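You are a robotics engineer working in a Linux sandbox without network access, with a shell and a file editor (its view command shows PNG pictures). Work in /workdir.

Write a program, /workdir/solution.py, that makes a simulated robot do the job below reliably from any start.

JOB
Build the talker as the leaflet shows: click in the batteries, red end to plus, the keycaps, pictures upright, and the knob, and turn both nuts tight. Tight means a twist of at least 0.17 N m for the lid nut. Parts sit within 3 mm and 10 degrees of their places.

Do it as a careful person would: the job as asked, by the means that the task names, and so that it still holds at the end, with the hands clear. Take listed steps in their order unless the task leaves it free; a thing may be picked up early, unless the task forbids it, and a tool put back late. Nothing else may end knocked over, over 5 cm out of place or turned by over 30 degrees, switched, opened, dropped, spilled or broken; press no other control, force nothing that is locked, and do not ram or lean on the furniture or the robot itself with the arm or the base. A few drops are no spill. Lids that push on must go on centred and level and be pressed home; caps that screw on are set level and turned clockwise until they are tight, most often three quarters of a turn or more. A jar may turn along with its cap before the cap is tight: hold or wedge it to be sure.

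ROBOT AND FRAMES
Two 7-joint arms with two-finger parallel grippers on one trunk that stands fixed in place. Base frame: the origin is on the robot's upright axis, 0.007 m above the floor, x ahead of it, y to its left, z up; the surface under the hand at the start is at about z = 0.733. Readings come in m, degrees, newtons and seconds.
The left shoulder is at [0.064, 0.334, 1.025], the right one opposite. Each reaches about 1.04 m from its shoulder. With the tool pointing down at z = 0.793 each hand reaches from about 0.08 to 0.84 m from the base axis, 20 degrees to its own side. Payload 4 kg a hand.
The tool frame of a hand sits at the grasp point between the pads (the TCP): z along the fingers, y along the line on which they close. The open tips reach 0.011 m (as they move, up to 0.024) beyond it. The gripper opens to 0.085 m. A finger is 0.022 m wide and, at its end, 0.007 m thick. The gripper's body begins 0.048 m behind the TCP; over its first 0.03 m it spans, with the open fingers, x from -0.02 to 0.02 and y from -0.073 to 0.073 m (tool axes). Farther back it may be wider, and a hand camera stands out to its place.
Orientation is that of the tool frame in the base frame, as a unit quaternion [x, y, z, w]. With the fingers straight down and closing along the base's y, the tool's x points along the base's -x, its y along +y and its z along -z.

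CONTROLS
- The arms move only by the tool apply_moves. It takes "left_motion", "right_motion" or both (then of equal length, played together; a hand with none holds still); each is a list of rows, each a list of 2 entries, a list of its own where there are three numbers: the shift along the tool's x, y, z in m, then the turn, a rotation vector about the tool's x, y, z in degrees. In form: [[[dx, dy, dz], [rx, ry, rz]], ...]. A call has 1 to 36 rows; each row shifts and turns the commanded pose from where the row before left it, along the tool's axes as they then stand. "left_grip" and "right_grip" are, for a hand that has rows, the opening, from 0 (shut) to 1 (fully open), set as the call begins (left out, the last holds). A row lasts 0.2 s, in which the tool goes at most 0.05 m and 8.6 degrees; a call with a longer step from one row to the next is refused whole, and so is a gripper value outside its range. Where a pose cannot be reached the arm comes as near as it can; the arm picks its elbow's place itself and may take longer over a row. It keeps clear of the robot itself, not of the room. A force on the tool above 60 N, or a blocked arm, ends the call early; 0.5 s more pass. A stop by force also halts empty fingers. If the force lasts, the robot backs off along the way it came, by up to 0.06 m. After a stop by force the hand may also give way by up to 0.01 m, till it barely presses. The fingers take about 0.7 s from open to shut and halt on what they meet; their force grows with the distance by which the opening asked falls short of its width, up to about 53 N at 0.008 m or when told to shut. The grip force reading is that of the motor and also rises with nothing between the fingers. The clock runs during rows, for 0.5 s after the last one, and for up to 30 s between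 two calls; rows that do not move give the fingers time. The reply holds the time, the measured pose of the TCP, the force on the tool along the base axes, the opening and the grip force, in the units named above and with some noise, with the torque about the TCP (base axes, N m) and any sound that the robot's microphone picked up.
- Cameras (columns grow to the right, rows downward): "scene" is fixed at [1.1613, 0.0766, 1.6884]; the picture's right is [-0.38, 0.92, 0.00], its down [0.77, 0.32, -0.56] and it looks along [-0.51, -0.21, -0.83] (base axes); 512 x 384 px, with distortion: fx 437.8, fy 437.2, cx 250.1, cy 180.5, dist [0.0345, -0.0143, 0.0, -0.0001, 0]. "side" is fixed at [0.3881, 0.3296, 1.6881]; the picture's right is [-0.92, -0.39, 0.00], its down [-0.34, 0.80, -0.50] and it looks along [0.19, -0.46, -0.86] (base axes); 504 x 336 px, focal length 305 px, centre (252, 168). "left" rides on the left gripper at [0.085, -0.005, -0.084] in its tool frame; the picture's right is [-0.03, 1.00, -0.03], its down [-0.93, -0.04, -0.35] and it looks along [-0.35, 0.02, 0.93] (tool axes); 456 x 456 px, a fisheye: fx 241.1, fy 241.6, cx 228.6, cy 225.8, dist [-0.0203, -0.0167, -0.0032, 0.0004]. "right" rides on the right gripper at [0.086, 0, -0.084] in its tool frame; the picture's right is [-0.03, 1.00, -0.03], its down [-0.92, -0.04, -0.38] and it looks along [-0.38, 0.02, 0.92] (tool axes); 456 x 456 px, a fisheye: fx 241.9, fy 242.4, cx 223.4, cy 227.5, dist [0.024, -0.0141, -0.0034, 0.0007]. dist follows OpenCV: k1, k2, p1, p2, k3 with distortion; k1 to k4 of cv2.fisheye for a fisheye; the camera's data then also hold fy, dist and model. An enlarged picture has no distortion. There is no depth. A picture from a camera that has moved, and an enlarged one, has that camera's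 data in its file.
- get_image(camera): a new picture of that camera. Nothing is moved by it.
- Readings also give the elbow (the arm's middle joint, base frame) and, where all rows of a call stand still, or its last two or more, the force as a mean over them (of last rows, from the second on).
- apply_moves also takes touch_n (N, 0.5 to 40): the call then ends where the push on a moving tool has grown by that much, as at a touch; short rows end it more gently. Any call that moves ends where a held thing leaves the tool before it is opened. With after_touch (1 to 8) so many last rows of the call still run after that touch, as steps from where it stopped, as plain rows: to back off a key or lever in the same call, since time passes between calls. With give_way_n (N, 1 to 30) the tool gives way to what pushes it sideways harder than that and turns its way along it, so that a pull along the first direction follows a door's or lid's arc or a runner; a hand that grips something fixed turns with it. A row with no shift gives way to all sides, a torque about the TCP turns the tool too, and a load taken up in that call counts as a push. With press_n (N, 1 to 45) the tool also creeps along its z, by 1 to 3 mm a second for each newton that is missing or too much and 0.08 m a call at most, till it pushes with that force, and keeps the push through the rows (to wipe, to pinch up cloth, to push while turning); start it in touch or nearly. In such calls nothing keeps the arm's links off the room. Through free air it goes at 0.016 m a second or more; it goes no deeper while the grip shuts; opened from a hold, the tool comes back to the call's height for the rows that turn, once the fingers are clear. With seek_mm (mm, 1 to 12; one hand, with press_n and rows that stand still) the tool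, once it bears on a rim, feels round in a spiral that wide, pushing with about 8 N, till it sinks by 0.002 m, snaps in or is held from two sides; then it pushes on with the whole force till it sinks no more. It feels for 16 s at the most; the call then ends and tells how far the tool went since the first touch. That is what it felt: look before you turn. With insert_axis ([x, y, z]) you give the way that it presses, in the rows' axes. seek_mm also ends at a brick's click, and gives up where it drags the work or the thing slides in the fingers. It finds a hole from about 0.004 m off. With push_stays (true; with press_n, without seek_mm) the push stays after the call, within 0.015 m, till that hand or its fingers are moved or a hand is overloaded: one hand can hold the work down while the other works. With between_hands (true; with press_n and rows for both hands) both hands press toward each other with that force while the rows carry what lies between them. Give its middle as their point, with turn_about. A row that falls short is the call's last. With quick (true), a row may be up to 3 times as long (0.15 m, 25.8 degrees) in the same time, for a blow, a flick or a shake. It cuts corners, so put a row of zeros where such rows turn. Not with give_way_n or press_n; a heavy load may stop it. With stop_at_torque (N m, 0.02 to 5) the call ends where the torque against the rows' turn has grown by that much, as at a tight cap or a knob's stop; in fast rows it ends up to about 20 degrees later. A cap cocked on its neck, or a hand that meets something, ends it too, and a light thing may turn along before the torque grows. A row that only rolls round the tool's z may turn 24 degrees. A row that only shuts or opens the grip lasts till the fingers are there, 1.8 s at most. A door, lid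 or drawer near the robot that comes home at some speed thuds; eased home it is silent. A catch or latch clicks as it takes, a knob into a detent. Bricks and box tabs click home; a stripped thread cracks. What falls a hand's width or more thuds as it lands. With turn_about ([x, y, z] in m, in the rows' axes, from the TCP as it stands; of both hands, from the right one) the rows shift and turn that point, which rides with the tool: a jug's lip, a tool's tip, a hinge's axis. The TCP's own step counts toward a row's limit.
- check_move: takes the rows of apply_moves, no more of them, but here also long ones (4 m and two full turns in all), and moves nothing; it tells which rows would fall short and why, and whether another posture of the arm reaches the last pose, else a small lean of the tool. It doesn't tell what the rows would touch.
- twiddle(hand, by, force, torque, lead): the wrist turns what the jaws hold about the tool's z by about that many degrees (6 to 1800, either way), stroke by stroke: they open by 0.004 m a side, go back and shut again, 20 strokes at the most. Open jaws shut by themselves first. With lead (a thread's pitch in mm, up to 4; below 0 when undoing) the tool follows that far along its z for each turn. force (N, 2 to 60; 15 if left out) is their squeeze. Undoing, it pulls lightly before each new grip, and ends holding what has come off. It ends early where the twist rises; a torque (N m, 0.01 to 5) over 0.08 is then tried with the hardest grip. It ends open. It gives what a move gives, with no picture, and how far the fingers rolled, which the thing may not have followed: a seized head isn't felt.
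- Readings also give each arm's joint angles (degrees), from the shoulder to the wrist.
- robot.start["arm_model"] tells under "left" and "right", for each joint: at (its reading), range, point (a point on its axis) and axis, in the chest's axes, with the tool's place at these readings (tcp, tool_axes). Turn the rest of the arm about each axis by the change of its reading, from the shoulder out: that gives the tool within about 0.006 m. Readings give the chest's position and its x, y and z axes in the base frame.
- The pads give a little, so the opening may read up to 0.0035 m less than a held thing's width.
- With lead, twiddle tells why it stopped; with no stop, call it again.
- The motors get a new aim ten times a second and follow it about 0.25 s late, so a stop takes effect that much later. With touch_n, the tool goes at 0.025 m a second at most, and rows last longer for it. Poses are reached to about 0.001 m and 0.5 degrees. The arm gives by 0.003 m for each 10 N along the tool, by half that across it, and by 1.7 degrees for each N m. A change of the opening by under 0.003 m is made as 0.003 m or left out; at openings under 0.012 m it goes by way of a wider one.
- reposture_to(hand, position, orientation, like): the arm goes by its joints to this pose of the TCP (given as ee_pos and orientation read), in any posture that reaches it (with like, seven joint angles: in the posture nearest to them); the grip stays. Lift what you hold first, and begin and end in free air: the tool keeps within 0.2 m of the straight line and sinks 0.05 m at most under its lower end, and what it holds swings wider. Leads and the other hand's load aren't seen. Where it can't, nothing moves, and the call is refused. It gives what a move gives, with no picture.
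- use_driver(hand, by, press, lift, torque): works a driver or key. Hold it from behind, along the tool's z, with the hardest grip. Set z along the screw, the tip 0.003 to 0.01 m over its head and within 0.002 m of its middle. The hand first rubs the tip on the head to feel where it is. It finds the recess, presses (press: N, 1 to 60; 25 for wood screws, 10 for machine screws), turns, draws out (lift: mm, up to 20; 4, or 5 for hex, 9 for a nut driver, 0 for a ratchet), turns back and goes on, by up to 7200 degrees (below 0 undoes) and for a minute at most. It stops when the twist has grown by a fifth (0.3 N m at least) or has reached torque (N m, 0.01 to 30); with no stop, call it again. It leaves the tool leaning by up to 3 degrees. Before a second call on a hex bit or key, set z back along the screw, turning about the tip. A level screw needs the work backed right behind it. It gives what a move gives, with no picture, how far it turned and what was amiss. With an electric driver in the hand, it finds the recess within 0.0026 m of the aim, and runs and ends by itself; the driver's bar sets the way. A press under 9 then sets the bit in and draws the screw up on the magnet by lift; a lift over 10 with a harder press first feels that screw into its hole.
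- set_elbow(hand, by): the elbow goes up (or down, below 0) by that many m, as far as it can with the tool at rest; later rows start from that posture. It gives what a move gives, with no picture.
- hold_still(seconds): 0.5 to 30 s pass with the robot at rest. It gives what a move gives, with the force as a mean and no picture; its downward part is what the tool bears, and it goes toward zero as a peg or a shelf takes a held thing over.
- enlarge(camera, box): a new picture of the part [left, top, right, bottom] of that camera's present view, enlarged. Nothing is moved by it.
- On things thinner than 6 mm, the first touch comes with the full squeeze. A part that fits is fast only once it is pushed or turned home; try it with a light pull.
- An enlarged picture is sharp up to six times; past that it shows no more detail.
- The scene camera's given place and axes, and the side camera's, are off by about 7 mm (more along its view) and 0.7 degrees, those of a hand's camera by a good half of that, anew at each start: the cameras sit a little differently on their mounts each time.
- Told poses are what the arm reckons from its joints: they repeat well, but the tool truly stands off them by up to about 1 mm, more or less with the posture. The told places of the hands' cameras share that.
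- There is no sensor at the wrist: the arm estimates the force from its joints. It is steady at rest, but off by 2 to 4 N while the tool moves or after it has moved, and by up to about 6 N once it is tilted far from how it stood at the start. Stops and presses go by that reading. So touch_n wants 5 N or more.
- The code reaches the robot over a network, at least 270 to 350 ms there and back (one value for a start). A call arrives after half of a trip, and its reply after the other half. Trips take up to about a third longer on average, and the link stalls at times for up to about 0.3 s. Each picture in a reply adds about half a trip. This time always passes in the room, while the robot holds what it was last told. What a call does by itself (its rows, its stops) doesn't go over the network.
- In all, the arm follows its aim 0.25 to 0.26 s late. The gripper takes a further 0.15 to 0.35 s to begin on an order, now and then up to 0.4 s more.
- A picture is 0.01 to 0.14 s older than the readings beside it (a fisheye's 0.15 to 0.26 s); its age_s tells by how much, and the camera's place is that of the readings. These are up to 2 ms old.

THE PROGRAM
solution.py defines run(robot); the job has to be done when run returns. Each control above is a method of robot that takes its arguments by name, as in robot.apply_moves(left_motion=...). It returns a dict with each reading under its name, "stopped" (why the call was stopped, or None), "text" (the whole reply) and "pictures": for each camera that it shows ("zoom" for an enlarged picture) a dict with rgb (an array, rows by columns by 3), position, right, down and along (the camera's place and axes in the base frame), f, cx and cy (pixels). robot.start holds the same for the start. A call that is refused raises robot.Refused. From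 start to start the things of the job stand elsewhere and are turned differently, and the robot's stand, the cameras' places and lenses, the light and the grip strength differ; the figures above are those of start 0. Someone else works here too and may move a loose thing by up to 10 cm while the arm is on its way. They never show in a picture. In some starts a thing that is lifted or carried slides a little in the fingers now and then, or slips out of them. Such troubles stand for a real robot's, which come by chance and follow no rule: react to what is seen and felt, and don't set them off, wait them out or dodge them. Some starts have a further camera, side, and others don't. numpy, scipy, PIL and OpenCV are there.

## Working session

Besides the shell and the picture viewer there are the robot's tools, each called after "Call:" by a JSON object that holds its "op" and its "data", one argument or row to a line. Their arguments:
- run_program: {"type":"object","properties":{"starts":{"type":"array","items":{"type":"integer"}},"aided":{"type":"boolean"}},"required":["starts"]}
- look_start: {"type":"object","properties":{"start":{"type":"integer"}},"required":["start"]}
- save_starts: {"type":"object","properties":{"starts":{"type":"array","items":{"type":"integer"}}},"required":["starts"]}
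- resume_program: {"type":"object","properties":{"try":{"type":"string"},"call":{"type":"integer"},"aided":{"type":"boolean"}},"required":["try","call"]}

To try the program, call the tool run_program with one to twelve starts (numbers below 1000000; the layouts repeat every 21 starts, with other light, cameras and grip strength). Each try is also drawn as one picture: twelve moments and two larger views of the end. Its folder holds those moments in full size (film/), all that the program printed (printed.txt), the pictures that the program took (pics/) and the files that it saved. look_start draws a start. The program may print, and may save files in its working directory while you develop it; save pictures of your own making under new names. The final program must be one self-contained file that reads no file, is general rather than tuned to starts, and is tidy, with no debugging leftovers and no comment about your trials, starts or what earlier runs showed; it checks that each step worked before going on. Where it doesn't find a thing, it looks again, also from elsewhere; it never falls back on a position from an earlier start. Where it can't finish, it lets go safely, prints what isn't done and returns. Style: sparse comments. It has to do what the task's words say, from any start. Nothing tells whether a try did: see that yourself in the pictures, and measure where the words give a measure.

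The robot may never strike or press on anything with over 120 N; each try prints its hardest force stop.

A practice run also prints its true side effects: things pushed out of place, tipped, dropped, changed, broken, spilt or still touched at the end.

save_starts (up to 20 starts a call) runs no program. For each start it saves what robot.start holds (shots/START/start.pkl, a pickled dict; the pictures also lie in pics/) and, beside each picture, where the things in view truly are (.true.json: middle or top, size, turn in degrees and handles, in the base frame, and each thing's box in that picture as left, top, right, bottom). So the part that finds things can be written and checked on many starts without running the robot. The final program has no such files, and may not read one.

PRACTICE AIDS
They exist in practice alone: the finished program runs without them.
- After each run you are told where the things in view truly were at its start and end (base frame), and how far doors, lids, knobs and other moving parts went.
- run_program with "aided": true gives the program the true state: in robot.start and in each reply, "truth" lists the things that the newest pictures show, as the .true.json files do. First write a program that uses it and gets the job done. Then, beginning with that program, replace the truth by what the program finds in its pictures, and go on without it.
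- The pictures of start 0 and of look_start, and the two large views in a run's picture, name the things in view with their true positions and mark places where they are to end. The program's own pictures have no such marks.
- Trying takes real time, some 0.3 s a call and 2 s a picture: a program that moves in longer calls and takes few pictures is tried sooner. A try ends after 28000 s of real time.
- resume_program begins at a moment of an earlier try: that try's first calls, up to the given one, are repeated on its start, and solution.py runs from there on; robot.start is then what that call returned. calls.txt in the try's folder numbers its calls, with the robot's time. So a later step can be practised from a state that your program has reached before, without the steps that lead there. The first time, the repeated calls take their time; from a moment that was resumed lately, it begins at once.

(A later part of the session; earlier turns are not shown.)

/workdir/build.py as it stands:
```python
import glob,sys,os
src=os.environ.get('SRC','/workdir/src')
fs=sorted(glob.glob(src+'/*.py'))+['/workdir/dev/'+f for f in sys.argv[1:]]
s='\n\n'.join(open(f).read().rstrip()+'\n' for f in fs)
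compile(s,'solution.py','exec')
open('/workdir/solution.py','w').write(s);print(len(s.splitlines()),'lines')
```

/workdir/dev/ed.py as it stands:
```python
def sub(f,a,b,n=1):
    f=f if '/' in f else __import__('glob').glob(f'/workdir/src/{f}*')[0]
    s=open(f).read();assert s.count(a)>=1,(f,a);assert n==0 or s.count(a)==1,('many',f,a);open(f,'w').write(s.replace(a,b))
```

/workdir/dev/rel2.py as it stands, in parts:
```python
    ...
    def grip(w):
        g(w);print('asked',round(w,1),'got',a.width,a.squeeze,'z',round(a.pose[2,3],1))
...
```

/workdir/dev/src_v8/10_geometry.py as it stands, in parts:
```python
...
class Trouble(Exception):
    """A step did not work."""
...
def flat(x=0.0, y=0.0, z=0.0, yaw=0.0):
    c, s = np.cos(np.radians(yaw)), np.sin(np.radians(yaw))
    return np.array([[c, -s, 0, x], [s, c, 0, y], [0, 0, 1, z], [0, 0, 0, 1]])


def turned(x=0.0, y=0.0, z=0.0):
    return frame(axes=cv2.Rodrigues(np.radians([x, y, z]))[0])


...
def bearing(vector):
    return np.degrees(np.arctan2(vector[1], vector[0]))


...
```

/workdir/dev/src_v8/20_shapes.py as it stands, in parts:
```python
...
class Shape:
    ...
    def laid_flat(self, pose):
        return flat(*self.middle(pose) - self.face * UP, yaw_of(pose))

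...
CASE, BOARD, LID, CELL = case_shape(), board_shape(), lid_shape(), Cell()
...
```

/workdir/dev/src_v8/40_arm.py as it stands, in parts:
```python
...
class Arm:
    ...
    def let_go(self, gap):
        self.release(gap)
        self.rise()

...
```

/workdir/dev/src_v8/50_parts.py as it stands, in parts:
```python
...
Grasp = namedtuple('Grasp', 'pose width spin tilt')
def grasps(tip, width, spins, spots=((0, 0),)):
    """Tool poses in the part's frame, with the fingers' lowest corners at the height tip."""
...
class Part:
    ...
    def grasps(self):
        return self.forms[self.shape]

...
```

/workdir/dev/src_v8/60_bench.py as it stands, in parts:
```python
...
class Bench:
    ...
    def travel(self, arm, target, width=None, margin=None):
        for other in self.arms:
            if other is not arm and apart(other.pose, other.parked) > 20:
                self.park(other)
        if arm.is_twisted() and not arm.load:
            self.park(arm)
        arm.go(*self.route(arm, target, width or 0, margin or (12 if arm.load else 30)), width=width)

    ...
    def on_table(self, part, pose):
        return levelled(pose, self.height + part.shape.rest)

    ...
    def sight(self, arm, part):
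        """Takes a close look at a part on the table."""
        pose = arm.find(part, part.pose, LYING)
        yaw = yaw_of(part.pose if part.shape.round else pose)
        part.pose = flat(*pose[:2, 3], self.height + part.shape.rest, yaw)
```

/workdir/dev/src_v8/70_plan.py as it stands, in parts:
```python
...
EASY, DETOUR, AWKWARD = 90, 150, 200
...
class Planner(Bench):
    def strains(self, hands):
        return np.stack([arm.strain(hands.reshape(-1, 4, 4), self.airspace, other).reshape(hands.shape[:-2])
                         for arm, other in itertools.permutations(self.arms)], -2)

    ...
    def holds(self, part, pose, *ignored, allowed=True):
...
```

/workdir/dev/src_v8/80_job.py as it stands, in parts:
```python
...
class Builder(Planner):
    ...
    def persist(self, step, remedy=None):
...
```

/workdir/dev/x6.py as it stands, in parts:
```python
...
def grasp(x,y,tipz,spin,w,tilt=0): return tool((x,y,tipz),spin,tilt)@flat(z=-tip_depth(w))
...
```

View /tmp/m.png

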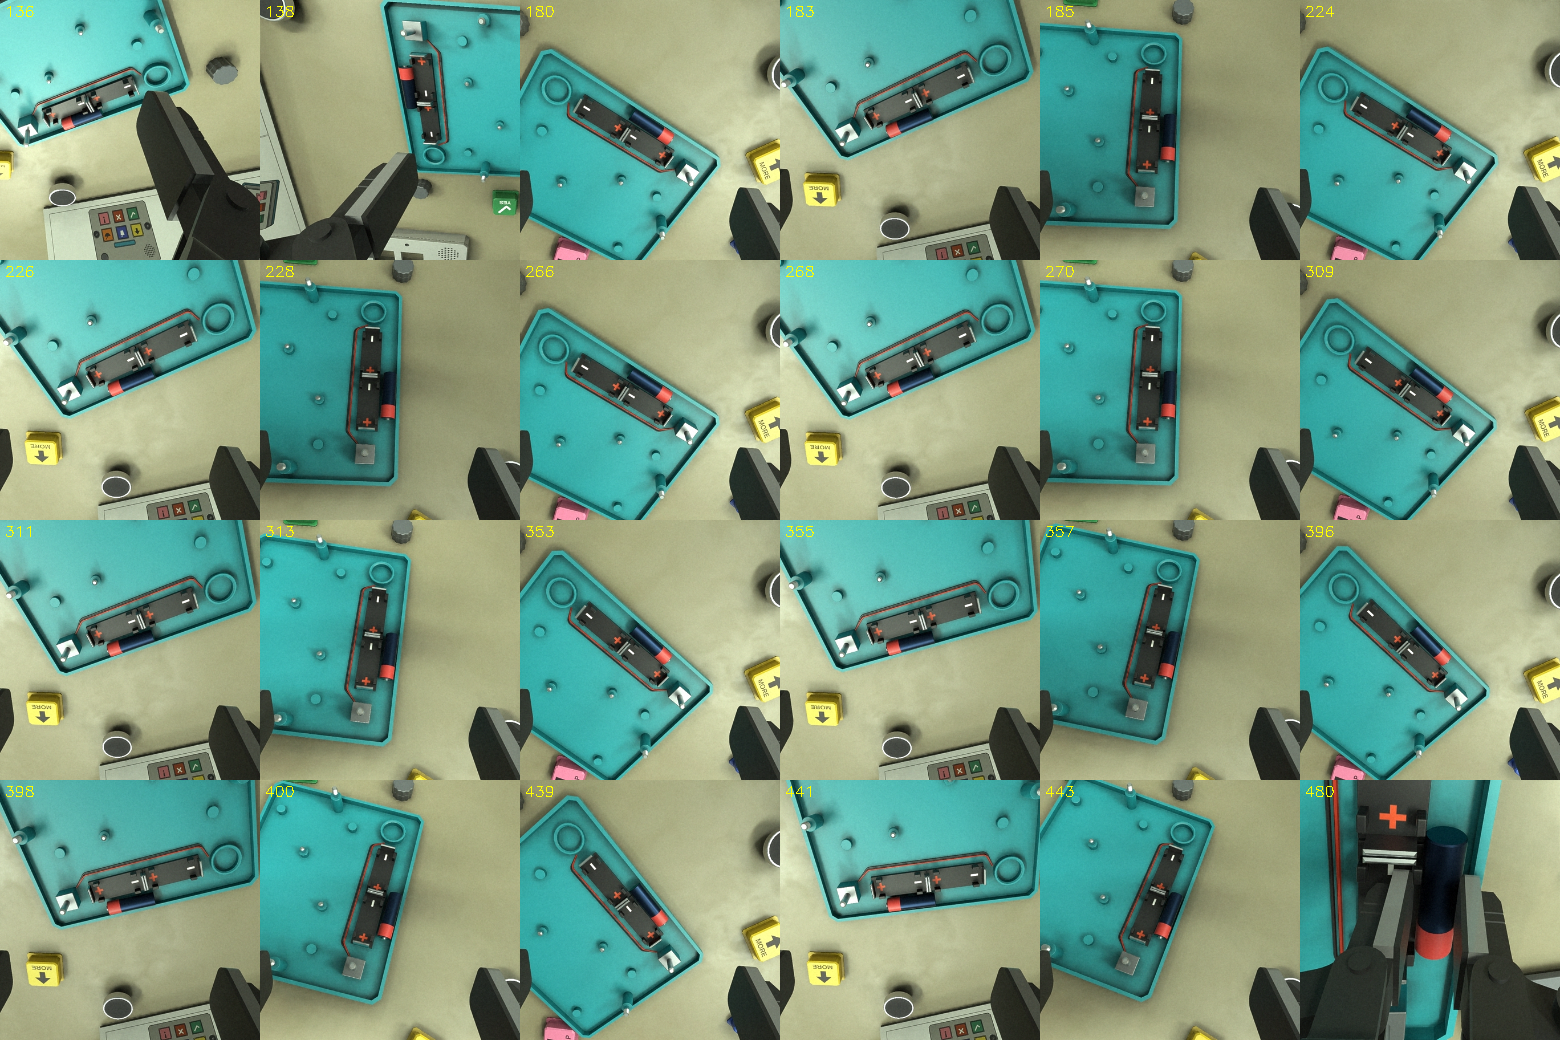

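```bash
cd /workdir/dev; cat ed.py; python3 - <<'E'
from ed import sub
sub('50',"Grasp = namedtuple('Grasp', 'pose width spin tilt')","Grasp = namedtuple('Grasp', 'pose width spin tilt cost')")
sub('50',"def grasps(tip, width, spins, spots=((0, 0),)):","def grasps(tip, width, spins, spots=((0, 0),), cost=0):")
sub('50',"found.append(Grasp(pose, width, spin, tilt))","found.append(Grasp(pose, width, spin, tilt, cost + abs(tilt) + 40 * (width > 45)))")
sub('50',"""        self.wound = self.searches = 0
""","""        self.wound = self.searches = 0
        self.misses = []
""")
sub('50',"""    cell = grasps(-4.6, 14.1, (0, 180)) + grasps(-5.4, 49.7, (90, 270))
""","""    cell = grasps(-4.6, 14.1, (0, 180)) + grasps(-5.4, 49.7, (90, 270))
    cell += grasps(0.8, 49.7, (90, 270), [(0, 0), (0, 7), (0, -7)], cost=120)  # for one that lies in a groove
""")
sub('70',"return self.strains(hands) + [abs(grasp.tilt) + 40 * (grasp.width > 45) for grasp in part.grasps]","return self.strains(hands) + [grasp.cost for grasp in part.grasps]")
sub('70',"""    def seat_holds(self""","""    def fresh_holds(self, part):
        \"\"\"The holds of a part where it lies, dearer along the lines on which the fingers closed in vain.\"\"\"
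        lines = np.array([(part.pose @ grasp.pose)[:3, 1] for grasp in part.grasps])
        return self.holds(part, part.pose) + sum(EASY * (abs(lines @ miss) > 0.9) for miss in part.misses)

    def seat_holds(self""")
sub('70',"holds = self.holds(part, part.pose)[..., None]","holds = self.fresh_holds(part)[..., None]")
sub('80',"""        if not fallen:
            self.sight(arm, part)
""","""        if fallen:
            part.misses.append(arm.pose[:3, 1])
        else:
            self.sight(arm, part)
""")
sub('80',"""        if not max(grasp.width - 4, 1) < arm.width < grasp.width + (8 if fallen else 3):
""","""        excess = 8 if part.toppled else grasp.width / 6 if fallen else 3
        if not max(grasp.width - 4, 1) < arm.width < grasp.width + excess:
""")
sub('80',"""        part.pose = place
""","""        part.pose, part.misses = place, []
""")
sub('80',"""        picks = self.holds(part, part.pose)
        place, holds""","""        picks = self.fresh_holds(part)
        place, holds""")
sub('80',"""        arm.let_go(12)
""","""        arm.let_go(12)
        part.misses = []
""")
sub('80',"""                part.pose = self.on_table(part, shape.laid_flat(pose))
""","""                part.pose = self.on_table(part, shape.laid_flat(pose))
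            elif shape is CELL:  # its roll does not show
                part.pose = pose @ turned(x=-bearing(pose[2, [2, 1]]))
""")
E
cat > gut0.py <<'E'
# ---- dev only: resume with first battery in the case
MAXTR=8
def _b(self):
    self.persist(self.calibrate)
    p=self.loose.pop(0)
    self.persist(self.take_stock)
    self.loose.insert(0,p)
    p.pose=self.on_table(p,self.case.pose@flat(20,70));self.handled=p
    f=Builder.fit_next;flag=[]
    def once(self):
        if flag: return f(self)
        flag.append(1);raise Trouble('resumed after a drop')
    Builder.fit_next=once
    self.persist(self.fit_next,self.recover)
Builder.build=_b
E
cd ..; python3 build.py dbg.py wrap.py gut0.py
```

```text
def sub(f,a,b,n=1):
    f=f if '/' in f else __import__('glob').glob(f'/workdir/src/{f}*')[0]
    s=open(f).read();assert s.count(a)>=1,(f,a);assert n==0 or s.count(a)==1,('many',f,a);open(f,'w').write(s.replace(a,b))
1975 lines
```

Call:
{"op": "resume_program", "data": {
  "try": "099_start149",
  "call": 133
}}

```text
start 149: the program ran to its end; ended at 621 s after 156 calls; force stops 1, the hardest at 60 N; side effects: none; picture: runs/100_start149/film.png
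truly, at the start (base frame, m): 
truly, at the end (base frame, m): 
Trying again: resumed after a drop
Trying again: the fingers missed the battery
The talker is built.
```

```bash
cd /workdir; grep -n "resumed" runs/100_start149/log.txt; awk '/resumed after/{f=1} f' runs/100_start149/log.txt | grep -v "hunt\|^scan" | cut -c1-250 | head -90
```

```text
60:PRINT Trying again: resumed after a drop
PRINT Trying again: resumed after a drop
## clear_hands call 53
## examine battery call 53
54 424.3 (362) apply l motion=11 [340.00 269.80 959.60 yaw 0.11 tilt 0.11] F [0.3, -0.7, 1.2] M [-0.03, -0.13, -0.05] w 0.0 63.0 j3,7 0.4 -12.0 0.086 0.33  
55 428.4 (365) apply r motion=16 grip=1.0 [752.30 -166.60 926.80 yaw 19.89 tilt 9.79] F [-1.0, 0.1, 0.5] M [0.02, -0.25, 0.05] w 85.2 0.2 j3,7 -10.8 3.7 0.404 -0.279  
57 433.4 (368) apply r motion=18 grip=1.0 [706.00 -165.70 922.60 yaw 139.76 tilt 0.16] F [-0.7, 0.9, -0.2] M [-0.1, -0.15, 0.1] w 85.2 0.0 j3,7 -31.0 116.0 0.421 -0.297  
59 437.2 (371) apply r motion=12 grip=1.0 [719.60 -254.80 908.70 yaw 79.78 tilt 44.11] F [0.6, 0.8, 1.2] M [0.11, 0.08, -0.08] w 85.2 0.0 j3,7 -42.0 89.9 0.385 -0.512  
   rum9 CELL v3 q=0.68 [749.97 -180.92 752.67 yaw -97.69 tilt 1.21] guess [ 744. -182.  747.] truth 16s
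## survey  call 60
61 457.6 (399) apply r motion=14 grip=0.0 [509.80 -300.40 1170.20 yaw -0.24 tilt 22.01] F [0.6, 0.4, 0.3] M [0.11, 0.04, 0.22] w 0.0 57.6 j3,7 -13.3 -6.3 0.082 -0.339  
75 467.5 (411) apply r motion=10 [339.70 -270.80 960.00 yaw -0.11 tilt 0.16] F [0.4, 1.1, 0.9] M [-0.04, -0.04, 0.07] w 0.0 57.2 j3,7 -16.4 -13.6 0.087 -0.337  
76 470.8 (413) apply l motion=12 grip=0.0 [510.50 208.80 1169.80 yaw -0.24 tilt 21.90] F [0.0, 0.1, -0.1] M [-0.14, -0.18, -0.15] w 0.0 62.8 j3,7 -2.7 -20.8 0.102 0.323  
## shift battery  call 89
## take right battery spin180 tilt8 w14.1 call 89
90 483.4 (427) apply l motion=11 [340.80 270.10 959.70 yaw 0.11 tilt 0.26] F [0.9, -0.4, 0.0] M [0.11, -0.06, 0.03] w 0.0 63.1 j3,7 -0.4 -11.8 0.085 0.33  
91 487.7 (430) apply r motion=17 grip=0.307 [750.10 -181.30 818.80 yaw 82.37 tilt 6.84] F [-1.0, 0.1, 1.0] M [0.09, -0.11, -0.06] w 26.0 0.1 j3,7 -30.4 64.8 0.453 -0.324  
92 490.3 (432) apply r touch_n=8 motion=2 [750.80 -181.80 777.60 yaw 82.32 tilt 6.88] F [-0.6, 1.9, 5.8] M [-0.12, -0.19, 0.15] w 26.0 0.0 j3,7 -29.7 64.4 0.458 -0.326  
93 492.1 (434) apply r motion=1 grip=0.0 [754.40 -182.40 785.30 yaw 82.84 tilt 6.84] F [-0.5, -0.4, -0.2] M [0.04, -0.17, -0.08] w 0.0 61.5 j3,7 -29.6 64.9 0.457 -0.325 {'stopped': 'stopped in row 1 (right hand): the force on the tool passed its limi
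PRINT Trying again: the fingers missed the battery
## clear_hands call 93
94 493.6 (435) apply r motion=1 grip=0.059 [754.50 -182.40 785.80 yaw 82.84 tilt 6.84] F [-0.6, -0.2, 0.0] M [0.01, -0.19, -0.09] w 6.0 0.1 j3,7 -29.6 64.8 0.457 -0.326 {'stops so far': '1, the hardest at 60 N'} 
95 495.0 (436) apply r motion=3 [754.70 -182.40 830.50 yaw 82.85 tilt 6.94] F [-0.6, 0.2, -0.9] M [0.11, -0.17, -0.09] w 6.0 0.2 j3,7 -29.8 65.3 0.45 -0.322 {'stops so far': '1, the hardest at 60 N'} 
## examine battery call 95
96 499.5 (439) apply r motion=16 [339.70 -270.60 959.00 yaw -0.00 tilt 0.36] F [0.3, 1.7, 0.4] M [-0.14, 0.0, 0.05] w 6.0 0.2 j3,7 -15.5 -12.8 0.087 -0.337 {'stops so far': '1, the hardest at 60 N'} 
97 504.4 (442) apply l motion=20 grip=1.0 [718.90 -139.40 920.90 yaw -39.96 tilt 34.23] F [-0.5, 0.3, -1.1] M [-0.17, -0.23, -0.09] w 85.2 0.0 j3,7 -10.6 1.2 0.357 0.165 {'stops so far': '1, the hardest at 60 N'} 
99 509.6 (446) apply l motion=19 [339.70 270.30 960.40 yaw 0.23 tilt 0.26] F [0.9, -0.7, 0.6] M [0.15, -0.01, -0.16] w 84.8 0.0 j3,7 -0.6 -11.8 0.085 0.331 {'stops so far': '1, the hardest at 60 N'} 
100 514.5 (449) apply r motion=20 grip=1.0 [601.40 -164.30 922.60 yaw 140.12 tilt 0.11] F [-0.6, -0.1, 0.2] M [-0.1, -0.23, 0.07] w 85.2 0.0 j3,7 -40.4 103.4 0.363 -0.35 {'stops so far': '1, the hardest at 60 N'} 
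102 522.4 (454) apply r motion=32 grip=1.0 [644.70 -222.60 922.90 yaw -99.82 tilt 0.16] F [-0.1, 1.2, -0.4] M [-0.08, -0.12, 0.1] w 85.2 0.1 j3,7 16.6 -102.4 0.344 -0.243 {'stops so far': '1, the hardest at 60 N'} 
   rum10 CELL v3 q=0.66 [753.37 -180.30 752.36 yaw -98.45 tilt 0.36] guess [ 750. -181.  747.] truth 17s
## survey  call 103
104 543.8 (483) apply r motion=16 grip=0.0 [509.50 -299.20 1170.60 yaw -0.05 tilt 22.26] F [0.6, 0.6, -0.5] M [0.08, 0.06, 0.06] w 0.0 62.7 j3,7 3.1 -5.7 0.08 -0.333 {'stops so far': '1, the hardest at 60 N'} 
118 553.7 (495) apply r motion=10 [339.90 -269.30 960.30 yaw 0.34 tilt 0.16] F [-0.4, 0.0, 1.1] M [0.27, -0.08, 0.14] w 0.0 62.6 j3,7 -0.9 -11.6 0.085 -0.331 {'stops so far': '1, the hardest at 60 N'} 
119 557.0 (498) apply l motion=12 grip=0.0 [510.40 210.00 1170.30 yaw 0.00 tilt 22.15] F [-0.6, 0.0, -0.8] M [-0.2, -0.03, -0.01] w 0.0 63.0 j3,7 -3.7 -21.0 0.101 0.324 {'stops so far': '1, the hardest at 60 N'} 
## shift battery  call 132
## take right battery spin90 tilt8 w49.7 call 132
133 569.6 (514) apply l motion=11 [340.00 270.10 960.20 yaw -0.11 tilt 0.26] F [0.7, 0.7, 0.6] M [-0.14, 0.01, 0.02] w 0.0 63.0 j3,7 -1.4 -12.1 0.087 0.33 {'stops so far': '1, the hardest at 60 N'} 
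134 574.0 (517) apply r motion=17 grip=0.726 [758.40 -181.70 820.40 yaw -8.40 tilt 7.81] F [-0.8, 0.4, -0.9] M [-0.01, -0.27, 0.03] w 61.6 0.0 j3,7 3.5 -21.0 0.423 -0.243 {'stops so far': '1, the hardest at 60 N'} 
135 576.6 (520) apply r touch_n=8 motion=2 [759.10 -181.80 776.60 yaw -8.42 tilt 8.14] F [0.3, 1.1, 1.8] M [-0.12, -0.01, 0.03] w 61.6 0.0 j3,7 3.5 -21.1 0.432 -0.242 {'stops so far': '1, the hardest at 60 N'} 
136 579.1 (522) apply r motion=1 grip=0.0 [759.10 -181.60 776.70 yaw -8.42 tilt 8.14] F [0.0, 0.8, 4.1] M [-0.07, -0.02, 0.02] w 50.0 76.0 j3,7 3.4 -21.0 0.432 -0.242 {'stops so far': '1, the hardest at 60 N'} 
137 580.3 (523) apply r motion=1 [758.80 -181.20 796.70 yaw -8.42 tilt 8.14] F [-1.6, 1.2, 0.2] M [-0.04, -0.37, -0.02] w 50.0 75.8 j3,7 3.5 -21.1 0.427 -0.242 {'stops so far': '1, the hardest at 60 N'} 
## set_down right  spin90 tilt8 w49.7  call 137
138 584.0 (527) apply r motion=14 [679.40 -305.40 794.60 yaw -99.93 tilt 8.05] F [-0.3, 0.7, 0.7] M [0.13, -0.11, 0.09] w 50.0 75.8 j3,7 24.6 -96.3 0.407 -0.232 {'stops so far': '1, the hardest at 60 N'} 
   fit11 CELL q=0.77 [679.71 -299.88 769.91 yaw 169.51 tilt 0.13] d [ 0.99  0.41 -0.36  0.01 -0.16 -0.5 ]
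   gauge q=0.77 [679.71 -299.87 769.89 yaw 169.51 tilt 0.11] d [ 1.    0.4  -0.38  0.02 -0.15 -0.5 ]
140 587.4 (532) apply r touch_n=8 motion=2 [679.10 -305.30 770.90 yaw -99.92 tilt 7.97] F [-0.7, 0.6, 1.3] M [0.06, -0.12, 0.06] w 50.0 75.4 j3,7 24.2 -96.2 0.414 -0.231 {'stops so far': '1, the hardest at 60 N'} 
141 588.9 (533) apply r motion=1 grip=0.729 [679.10 -305.30 771.00 yaw -99.93 tilt 8.05] F [-0.8, 0.7, 1.5] M [0.06, -0.12, 0.07] w 62.0 0.0 j3,7 24.2 -96.2 0.413 -0.231 {'stops so far': '1, the hardest at 60 N'} 
142 590.3 (534) apply r motion=3 [679.40 -305.90 815.90 yaw -99.93 tilt 8.05] F [-0.9, 1.8, -0.7] M [-0.17, -0.2, 0.05] w 62.0 0.0 j3,7 25.0 -96.2 0.401 -0.234 {'stops so far': '1, the hardest at 60 N'} 
#### advance battery call 142
## take right battery spin180 tilt8 w14.1 call 142
143 594.4 (537) apply r motion=14 grip=0.307 [678.70 -299.70 813.00 yaw -10.00 tilt 7.95] F [0.4, 1.4, -0.2] M [-0.01, 0.14, 0.16] w 26.0 0.2 j3,7 -0.4 -15.7 0.379 -0.316 {'stops so far': '1, the hardest at 60 N'} 
   fit12 CELL q=0.92 [680.10 -300.22 746.31 yaw 169.43 tilt 0.00] d [-0.14  0.2  -0.42 -0.    0.   -0.46]
145 597.7 (540) apply r touch_n=8 motion=2 [678.20 -299.60 767.50 yaw -10.47 tilt 7.96] F [0.0, 0.2, 0.5] M [0.13, -0.05, -0.02] w 26.0 0.1 j3,7 0.1 -16.4 0.397 -0.313 {'stops so far': '1, the hardest at 60 N'} 
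146 599.5 (541) apply r motion=1 grip=0.0 [678.10 -299.60 767.50 yaw -10.47 tilt 7.96] F [-0.1, 0.2, 0.6] M [0.12, -0.05, -0.02] w 13.6 78.9 j3,7 0.1 -16.4 0.397 -0.313 {'stops so far': '1, the hardest at 60 N'} 
147 600.5 (543) apply r motion=1 [677.80 -299.60 787.70 yaw -10.47 tilt 7.96] F [1.3, 0.5, -1.3] M [-0.06, 0.02, -0.03] w 13.6 78.8 j3,7 0.0 -16.2 0.388 -0.314 {'stops so far': '1, the hardest at 60 N'} 
## seat right spin180 tilt8 w14.1 call 147
148 604.2 (547) apply r motion=14 [740.40 -134.70 814.20 yaw 79.83 tilt 8.06] F [0.3, 0.1, -0.4] M [0.16, -0.15, -0.07] w 13.6 78.4 j3,7 -24.2 60.6 0.447 -0.293 {'stops so far': '1, the hardest at 60 N'} 
   fit13 CELL q=0.72 [740.53 -132.92 792.61 yaw -100.28 tilt 0.13] d [ 0.34 -0.41 -0.82 -0.    0.01 -0.02]
   gauge q=0.73 [740.53 -132.91 792.62 yaw -100.31 tilt 0.16] d [ 0.34 -0.41 -0.81 -0.01  0.04 -0.05]
   fit14 CASE q=0.86 [680.06 -149.97 739.33 yaw -100.09 tilt 0.00] d [ 0.55  1.16 -0.3  -0.   -0.    0.02]
151 609.0 (554) apply r touch_n=8 motion=2 [742.20 -135.10 779.00 yaw 79.84 tilt 8.15] F [-1.2, -0.2, 4.9] M [0.04, 0.01, -0.11] w 13.6 78.9 j3,7 -23.8 60.8 0.454 -0.294 {'stops so far': '1, the hardest at 60 N'} 
## click_in right battery call 151
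152 611.7 (558) apply r touch_n=38 motion=2 [740.70 -136.20 776.00 yaw 79.73 tilt 8.49] F [-3.2, -1.0, 4.8] M [0.21, -0.11, -0.1] w 13.6 78.8 j3,7 -23.6 60.5 0.452 -0.297 {'stopped': "stopped in row 2 (right hand): the force on the tool changed by as
153 613.6 (559) apply r motion=1 grip=0.301 [740.60 -136.20 775.90 yaw 79.74 tilt 8.52] F [-0.3, 0.8, 0.8] M [0.09, -0.12, -0.1] w 25.2 0.0 j3,7 -23.6 60.5 0.452 -0.298 {'stops so far': '1, the hardest at 60 N'} 
154 615.0 (560) apply r motion=3 [742.30 -135.30 820.10 yaw 80.08 tilt 7.90] F [-0.1, 2.2, -1.1] M [-0.31, -0.18, -0.18] w 25.2 0.1 j3,7 -23.7 61.3 0.447 -0.291 {'stops so far': '1, the hardest at 60 N'} 
PRINT The talker is built.
155 619.3 (563) apply r motion=16 [343.20 -271.60 964.00 yaw 0.34 tilt 0.70] F [0.1, 1.5, -0.7] M [-0.07, -0.08, 0.18] w 25.2 0.1 j3,7 -8.1 -11.6 0.09 -0.334 {'stops so far': '1, the hardest at 60 N'} 
156 620.7 (564) apply l motion=3 [340.20 270.10 960.20 yaw -0.11 tilt 0.26] F [0.1, 0.2, 0.2] M [-0.14, -0.1, 0.04] w 0.0 63.0 j3,7 -1.4 -12.1 0.087 0.33 {'stops so far': '1, the hardest at 60 N'} 
```

```bash
cd /workdir/dev; python3 - <<'E'
from ed import sub
sub('50',"cost=120)","cost=50)")
E
cat > gut.py <<'E'
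# ---- dev only: drops the batteries round the holder
MAXTR=12;_seat0=Builder.seat;_G=[]
def _st(self,arm,grasp):
    part=arm.load.part
    rng=np.random.default_rng(int(abs(arm.mount[0,3])*1e4+abs(arm.mount[1,3])*1e6)+len(_G))
    n=len(self.fitted)
    if part.shape is CELL and _G.count(n)<(2 if n==0 else 1):
        _G.append(n)
        x,y,a=(rng.uniform(-45,45),rng.uniform(73,80),rng.uniform(-8,8)) if len(_G)!=2 else (rng.uniform(-60,60),rng.uniform(35,70),rng.uniform(-25,25))
        self.travel(arm,self.case.pose@flat(x,y,48,a)@grasp.pose)
        load,arm.load=arm.load,None
        arm.grip(arm.width+8);arm.grip(0);part.pose=arm.pose@arm.held;arm.load=load
        raise Trouble(f'INJECTED drop at {x:.0f} {y:.0f} {a:.0f}')
    return _seat0(self,arm,grasp)
Builder.seat=_st
def _b(self):
    self.persist(self.calibrate)
    self.persist(self.take_stock)
    for _ in range(2): self.persist(self.fit_next,self.recover)
Builder.build=_b
E
cd ..; python3 build.py dbg.py wrap.py gut.py
```

```text
1980 lines
```

Call:
{"op": "run_program", "data": {
  "starts": [0,1,4,5,6,8,9],
  "aided": true
}}

```text
start 0: the program ran to its end; ended at 530 s after 252 calls; force stops 0; side effects: none; picture: runs/101_start0/film.png
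truly, at the start (base frame, m): talker case middle [0.677, -0.195, 0.755], turned -108.0 degrees; speaker middle [0.821, -0.253, 0.744], turned 25.0 degrees; switch board middle [0.802, -0.57, 0.743], turned 164.0 degrees; talker lid middle [0.757, 0.046, 0.752], turned -113.0 degrees; battery middle [0.472, -0.594, 0.74], turned -32.0 degrees; battery middle [0.44, -0.451, 0.74], turned -73.0 degrees; more keycap middle [0.595, -0.458, 0.741], turned 34.0 degrees; drink keycap middle [0.601, -0.643, 0.741], turned -3.0 degrees; eat keycap middle [0.622, 0.123, 0.741], turned -138.0 degrees; yes keycap middle [0.567, -0.557, 0.741], turned 134.0 degrees; no keycap middle [0.531, -0.074, 0.741], turned -60.0 degrees; help keycap middle [0.613, 0.295, 0.741], turned 82.0 degrees; lid nut middle [0.521, -0.163, 0.739], turned -37.0 degrees; lid nut middle [0.765, -0.367, 0.739], turned 1.0 degrees; volume knob middle [0.427, -0.547, 0.742], turned -79.0 degrees; battery rest middle [0.49, -0.366, 0.737], turned -86.0 degrees
truly, at the end (base frame, m): talker case middle [0.676, -0.195, 0.755], turned -108.0 degrees; speaker middle [0.821, -0.253, 0.744], turned 25.0 degrees; switch board middle [0.802, -0.57, 0.743], turned 164.0 degrees; talker lid middle [0.757, 0.046, 0.752], turned -113.0 degrees; battery middle [0.723, -0.241, 0.75], turned -108.0 degrees; battery middle [0.74, -0.187, 0.75], turned -108.0 degrees; more keycap middle [0.595, -0.458, 0.741], turned 34.0 degrees; drink keycap middle [0.601, -0.643, 0.741], turned -3.0 degrees; eat keycap middle [0.622, 0.123, 0.741], turned -138.0 degrees; yes keycap middle [0.567, -0.557, 0.741], turned 134.0 degrees; no keycap middle [0.531, -0.074, 0.741], turned -60.0 degrees; help keycap middle [0.613,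 0.295, 0.741], turned 82.0 degrees; lid nut middle [0.521, -0.163, 0.739], turned -37.0 degrees; lid nut middle [0.765, -0.367, 0.739], turned 1.0 degrees; volume knob middle [0.427, -0.547, 0.742], turned -79.0 degrees; battery rest middle [0.49, -0.366, 0.737], turned -86.0 degrees
Trying again: INJECTED drop at -20 78 -7
Trying again: INJECTED drop at -43 70 18
Trying again: INJECTED drop at -28 77 2
The talker is built.

start 1: the program ran to its end; ended at 558 s after 268 calls; force stops 0; side effects: none; picture: runs/101_start1/film.png
truly, at the start (base frame, m): talker case middle [0.663, 0.004, 0.77], turned -164.0 degrees; speaker middle [0.533, -0.306, 0.759], turned 58.0 degrees; switch board middle [0.732, -0.218, 0.758], turned 98.0 degrees; talker lid middle [0.766, 0.247, 0.768], turned -92.0 degrees; battery middle [0.866, -0.039, 0.756], turned 91.0 degrees; battery middle [0.617, -0.179, 0.756], turned 12.0 degrees; more keycap middle [0.874, -0.274, 0.757], turned 20.0 degrees; drink keycap middle [0.73, -0.498, 0.757], turned -102.0 degrees; eat keycap middle [0.711, -0.382, 0.757], turned -84.0 degrees; yes keycap middle [0.638, -0.339, 0.757], turned -80.0 degrees; no keycap middle [0.609, 0.348, 0.757], turned 83.0 degrees; help keycap middle [0.822, 0.012, 0.757], turned 15.0 degrees; lid nut middle [0.532, -0.36, 0.755], turned 75.0 degrees; lid nut middle [0.602, 0.226, 0.755], turned -143.0 degrees; volume knob middle [0.625, 0.435, 0.757], turned 29.0 degrees; battery rest middle [0.571, -0.232, 0.753], turned -102.0 degrees
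truly, at the end (base frame, m): talker case middle [0.662, 0.003, 0.77], turned -164.0 degrees; speaker middle [0.533, -0.306, 0.759], turned 58.0 degrees; switch board middle [0.732, -0.218, 0.758], turned 98.0 degrees; talker lid middle [0.766, 0.247, 0.768], turned -92.0 degrees; battery middle [0.704, -0.046, 0.766], turned -164.0 degrees; battery middle [0.65, -0.061, 0.766], turned -164.0 degrees; more keycap middle [0.874, -0.274, 0.757], turned 20.0 degrees; drink keycap middle [0.73, -0.498, 0.757], turned -102.0 degrees; eat keycap middle [0.711, -0.382, 0.757], turned -84.0 degrees; yes keycap middle [0.638, -0.339, 0.757], turned -80.0 degrees; no keycap middle [0.609, 0.348, 0.757], turned 83.0 degrees; help keycap middle [0.822, 0.012, 0.757], turned 15.0 degrees; lid nut middle [0.532, -0.36, 0.755], turned 75.0 degrees; lid nut middle [0.652, 0.251, 0.755], turned -143.0 degrees; volume knob middle [0.625, 0.435, 0.757], turned 29.0 degrees; battery rest middle [0.571, -0.232, 0.753], turned -102.0 degrees
Trying again: INJECTED drop at 13 78 8
Trying again: INJECTED drop at -2 36 8
Trying again: INJECTED drop at -6 80 2
The talker is built.

start 4: the program ran to its end; ended at 580 s after 278 calls; force stops 0; side effects: none; picture: runs/101_start4/film.png
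truly, at the start (base frame, m): talker case middle [0.722, -0.085, 0.767], turned -84.0 degrees; speaker middle [0.57, 0.204, 0.756], turned 50.0 degrees; switch board middle [0.877, -0.355, 0.755], turned 61.0 degrees; talker lid middle [0.765, 0.241, 0.765], turned -106.0 degrees; battery middle [0.562, -0.031, 0.753], turned -90.0 degrees; battery middle [0.856, -0.213, 0.753], turned 120.0 degrees; more keycap middle [0.707, -0.26, 0.754], turned -177.0 degrees; drink keycap middle [0.773, -0.233, 0.754], turned 155.0 degrees; eat keycap middle [0.801, 0.433, 0.754], turned 25.0 degrees; yes keycap middle [0.703, -0.346, 0.754], turned -38.0 degrees; no keycap middle [0.588, -0.37, 0.754], turned -16.0 degrees; help keycap middle [0.742, -0.439, 0.754], turned 107.0 degrees; lid nut middle [0.596, 0.111, 0.752], turned -8.0 degrees; lid nut middle [0.727, -0.54, 0.752], turned -105.0 degrees; volume knob middle [0.554, 0.292, 0.754], turned -71.0 degrees; battery rest middle [0.605, -0.273, 0.75], turned -80.0 degrees
truly, at the end (base frame, m): talker case middle [0.65, -0.09, 0.767], turned -87.0 degrees; speaker middle [0.57, 0.204, 0.756], turned 50.0 degrees; switch board middle [0.877, -0.355, 0.755], turned 61.0 degrees; talker lid middle [0.765, 0.241, 0.765], turned -106.0 degrees; battery middle [0.709, -0.117, 0.763], turned -88.0 degrees; battery middle [0.706, -0.061, 0.763], turned -88.0 degrees; more keycap middle [0.707, -0.26, 0.754], turned -177.0 degrees; drink keycap middle [0.773, -0.233, 0.754], turned 155.0 degrees; eat keycap middle [0.801, 0.433, 0.754], turned 25.0 degrees; yes keycap middle [0.703, -0.346, 0.754], turned -38.0 degrees; no keycap middle [0.588, -0.37, 0.754], turned -16.0 degrees; help keycap middle [0.742, -0.439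, 0.754], turned 107.0 degrees; lid nut middle [0.596, 0.111, 0.752], turned -8.0 degrees; lid nut middle [0.727, -0.54, 0.752], turned -105.0 degrees; volume knob middle [0.554, 0.292, 0.754], turned -71.0 degrees; battery rest middle [0.605, -0.273, 0.75], turned -80.0 degrees
Trying again: INJECTED drop at -0 77 5
Trying again: INJECTED drop at 4 50 0
Trying again: INJECTED drop at 41 77 7
The talker is built.

start 5: the program ran to its end; ended at 532 s after 255 calls; force stops 0; side effects: none; picture: runs/101_start5/film.png
truly, at the start (base frame, m): talker case middle [0.706, 0.018, 0.758], turned -80.0 degrees; speaker middle [0.601, -0.303, 0.747], turned 125.0 degrees; switch board middle [0.811, -0.37, 0.746], turned -47.0 degrees; talker lid middle [0.768, 0.263, 0.755], turned 19.0 degrees; battery middle [0.491, -0.064, 0.743], turned -100.0 degrees; battery middle [0.784, -0.166, 0.743], turned 35.0 degrees; more keycap middle [0.514, -0.353, 0.744], turned 147.0 degrees; drink keycap middle [0.583, 0.378, 0.744], turned 155.0 degrees; eat keycap middle [0.517, -0.43, 0.744], turned 8.0 degrees; yes keycap middle [0.544, -0.022, 0.744], turned -109.0 degrees; no keycap middle [0.631, 0.525, 0.744], turned 58.0 degrees; help keycap middle [0.554, 0.188, 0.744], turned -29.0 degrees; lid nut middle [0.637, -0.2, 0.742], turned 97.0 degrees; lid nut middle [0.571, 0.079, 0.742], turned -82.0 degrees; volume knob middle [0.5, -0.269, 0.745], turned -75.0 degrees; battery rest middle [0.558, -0.169, 0.74], turned -105.0 degrees
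truly, at the end (base frame, m): talker case middle [0.685, -0.013, 0.758], turned -93.0 degrees; speaker middle [0.601, -0.303, 0.747], turned 125.0 degrees; switch board middle [0.811, -0.37, 0.746], turned -47.0 degrees; talker lid middle [0.768, 0.263, 0.755], turned 19.0 degrees; battery middle [0.744, 0.011, 0.753], turned -93.0 degrees; battery middle [0.742, -0.045, 0.753], turned -93.0 degrees; more keycap middle [0.514, -0.353, 0.744], turned 147.0 degrees; drink keycap middle [0.583, 0.378, 0.744], turned 155.0 degrees; eat keycap middle [0.517, -0.43, 0.744], turned 8.0 degrees; yes keycap middle [0.544, -0.022, 0.744], turned -109.0 degrees; no keycap middle [0.631, 0.525, 0.744], turned 58.0 degrees; help keycap middle [0.554, 0.188, 0.744], turned -29.0 degrees; lid nut middle [0.637, -0.2, 0.742], turned 97.0 degrees; lid nut middle [0.571, 0.079, 0.742], turned -82.0 degrees; volume knob middle [0.5, -0.269, 0.745], turned -75.0 degrees; battery rest middle [0.558, -0.169, 0.74], turned -105.0 degrees
Trying again: the left hand did not arrive: None
Trying again: INJECTED drop at 14 42 -5
Trying again: the right hand did not arrive: None
The talker is built.

start 6: the program ran to its end; ended at 558 s after 263 calls; force stops 0; side effects: none; picture: runs/101_start6/film.png
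truly, at the start (base frame, m): talker case middle [0.679, -0.132, 0.76], turned -93.0 degrees; speaker middle [0.848, -0.114, 0.749], turned -20.0 degrees; switch board middle [0.635, -0.443, 0.748], turned -90.0 degrees; talker lid middle [0.814, 0.109, 0.757], turned 155.0 degrees; battery middle [0.451, -0.374, 0.745], turned 172.0 degrees; battery middle [0.537, -0.025, 0.745], turned 10.0 degrees; more keycap middle [0.783, -0.305, 0.746], turned -2.0 degrees; drink keycap middle [0.503, -0.574, 0.746], turned 138.0 degrees; eat keycap middle [0.582, 0.068, 0.746], turned -148.0 degrees; yes keycap middle [0.712, 0.343, 0.746], turned -50.0 degrees; no keycap middle [0.639, -0.576, 0.746], turned 142.0 degrees; help keycap middle [0.597, 0.242, 0.746], turned 76.0 degrees; lid nut middle [0.777, -0.422, 0.744], turned 25.0 degrees; lid nut middle [0.455, -0.297, 0.744], turned -155.0 degrees; volume knob middle [0.515, -0.385, 0.747], turned 175.0 degrees; battery rest middle [0.529, -0.261, 0.742], turned -60.0 degrees
truly, at the end (base frame, m): talker case middle [0.679, -0.133, 0.76], turned -94.0 degrees; speaker middle [0.848, -0.114, 0.749], turned -20.0 degrees; switch board middle [0.635, -0.443, 0.748], turned -90.0 degrees; talker lid middle [0.814, 0.109, 0.757], turned 155.0 degrees; battery middle [0.735, -0.166, 0.755], turned -94.0 degrees; battery middle [0.739, -0.11, 0.756], turned -94.0 degrees; more keycap middle [0.783, -0.305, 0.746], turned -2.0 degrees; drink keycap middle [0.503, -0.574, 0.746], turned 138.0 degrees; eat keycap middle [0.582, 0.068, 0.746], turned -148.0 degrees; yes keycap middle [0.712, 0.343, 0.746], turned -50.0 degrees; no keycap middle [0.639, -0.576, 0.746], turned 142.0 degrees; help keycap middle [0.597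, 0.242, 0.746], turned 76.0 degrees; lid nut middle [0.777, -0.422, 0.744], turned 25.0 degrees; lid nut middle [0.455, -0.297, 0.744], turned -155.0 degrees; volume knob middle [0.515, -0.385, 0.747], turned 175.0 degrees; battery rest middle [0.529, -0.261, 0.742], turned -60.0 degrees
Trying again: INJECTED drop at -19 78 -2
Trying again: INJECTED drop at -55 43 -6
Trying again: INJECTED drop at -27 77 -2
The talker is built.

start 8: the program ran to its end; ended at 528 s after 252 calls; force stops 0; side effects: none; picture: runs/101_start8/film.png
truly, at the start (base frame, m): talker case middle [0.731, -0.014, 0.754], turned -101.0 degrees; speaker middle [0.53, 0.362, 0.743], turned -46.0 degrees; switch board middle [0.928, -0.314, 0.742], turned 20.0 degrees; talker lid middle [0.741, 0.238, 0.752], turned -21.0 degrees; battery middle [0.666, -0.299, 0.74], turned -96.0 degrees; battery middle [0.537, -0.004, 0.74], turned -63.0 degrees; more keycap middle [0.593, 0.11, 0.741], turned 85.0 degrees; drink keycap middle [0.585, 0.433, 0.741], turned -168.0 degrees; eat keycap middle [0.735, -0.349, 0.741], turned -33.0 degrees; yes keycap middle [0.592, -0.473, 0.741], turned 3.0 degrees; no keycap middle [0.683, -0.172, 0.741], turned 98.0 degrees; help keycap middle [0.725, -0.257, 0.741], turned 133.0 degrees; lid nut middle [0.531, 0.204, 0.739], turned -23.0 degrees; lid nut middle [0.6, -0.34, 0.739], turned -9.0 degrees; volume knob middle [0.582, -0.409, 0.741], turned -69.0 degrees; battery rest middle [0.577, -0.239, 0.736], turned -40.0 degrees
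truly, at the end (base frame, m): talker case middle [0.691, -0.016, 0.754], turned -113.0 degrees; speaker middle [0.53, 0.362, 0.743], turned -46.0 degrees; switch board middle [0.928, -0.314, 0.742], turned 20.0 degrees; talker lid middle [0.741, 0.238, 0.752], turned -21.0 degrees; battery middle [0.755, -0.014, 0.75], turned -113.0 degrees; battery middle [0.733, -0.066, 0.75], turned -113.0 degrees; more keycap middle [0.593, 0.11, 0.741], turned 85.0 degrees; drink keycap middle [0.585, 0.433, 0.741], turned -168.0 degrees; eat keycap middle [0.735, -0.349, 0.741], turned -33.0 degrees; yes keycap middle [0.592, -0.473, 0.741], turned 3.0 degrees; no keycap middle [0.683, -0.172, 0.741], turned 98.0 degrees; help keycap middle [0.725, -0.257, 0.741], turned 133.0 degrees; lid nut middle [0.531, 0.204, 0.739], turned -23.0 degrees; lid nut middle [0.6, -0.34, 0.739], turned -9.0 degrees; volume knob middle [0.582, -0.409, 0.741], turned -69.0 degrees; battery rest middle [0.577, -0.239, 0.736], turned -40.0 degrees
Trying again: INJECTED drop at 3 75 -4
Trying again: INJECTED drop at 57 55 -17
Trying again: the right hand did not arrive: None
The talker is built.

start 9: the program ran to its end; ended at 548 s after 256 calls; force stops 0; side effects: none; picture: runs/101_start9/film.png
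truly, at the start (base frame, m): talker case middle [0.698, 0.161, 0.768], turned -94.0 degrees; speaker middle [0.526, 0.577, 0.757], turned 114.0 degrees; switch board middle [0.881, -0.101, 0.756], turned -80.0 degrees; talker lid middle [0.644, 0.411, 0.766], turned -179.0 degrees; battery middle [0.566, 0.036, 0.754], turned -33.0 degrees; battery middle [0.711, -0.114, 0.754], turned 176.0 degrees; more keycap middle [0.592, -0.141, 0.755], turned -2.0 degrees; drink keycap middle [0.478, 0.506, 0.755], turned -78.0 degrees; eat keycap middle [0.676, 0.006, 0.755], turned -67.0 degrees; yes keycap middle [0.706, -0.295, 0.755], turned 97.0 degrees; no keycap middle [0.597, 0.604, 0.755], turned -133.0 degrees; help keycap middle [0.524, 0.205, 0.755], turned 108.0 degrees; lid nut middle [0.633, -0.235, 0.753], turned 141.0 degrees; lid nut middle [0.51, 0.32, 0.753], turned 139.0 degrees; volume knob middle [0.774, -0.065, 0.755], turned -158.0 degrees; battery rest middle [0.613, -0.043, 0.751], turned -77.0 degrees
truly, at the end (base frame, m): talker case middle [0.678, 0.162, 0.768], turned -82.0 degrees; speaker middle [0.526, 0.577, 0.757], turned 114.0 degrees; switch board middle [0.881, -0.101, 0.756], turned -80.0 degrees; talker lid middle [0.644, 0.411, 0.766], turned -179.0 degrees; battery middle [0.731, 0.198, 0.764], turned -81.0 degrees; battery middle [0.74, 0.142, 0.764], turned -81.0 degrees; more keycap middle [0.592, -0.141, 0.755], turned -2.0 degrees; drink keycap middle [0.478, 0.506, 0.755], turned -78.0 degrees; eat keycap middle [0.676, 0.006, 0.755], turned -67.0 degrees; yes keycap middle [0.706, -0.295, 0.755], turned 97.0 degrees; no keycap middle [0.597, 0.604, 0.755], turned -133.0 degrees; help keycap middle [0.524, 0.205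, 0.755], turned 108.0 degrees; lid nut middle [0.633, -0.235, 0.753], turned 141.0 degrees; lid nut middle [0.51, 0.32, 0.753], turned 139.0 degrees; volume knob middle [0.774, -0.065, 0.755], turned -158.0 degrees; battery rest middle [0.613, -0.043, 0.751], turned -77.0 degrees
Trying again: INJECTED drop at -37 80 2
Trying again: the right hand did not arrive: None
Trying again: INJECTED drop at -14 62 20
Trying again: the left hand did not arrive: None
The talker is built.
```

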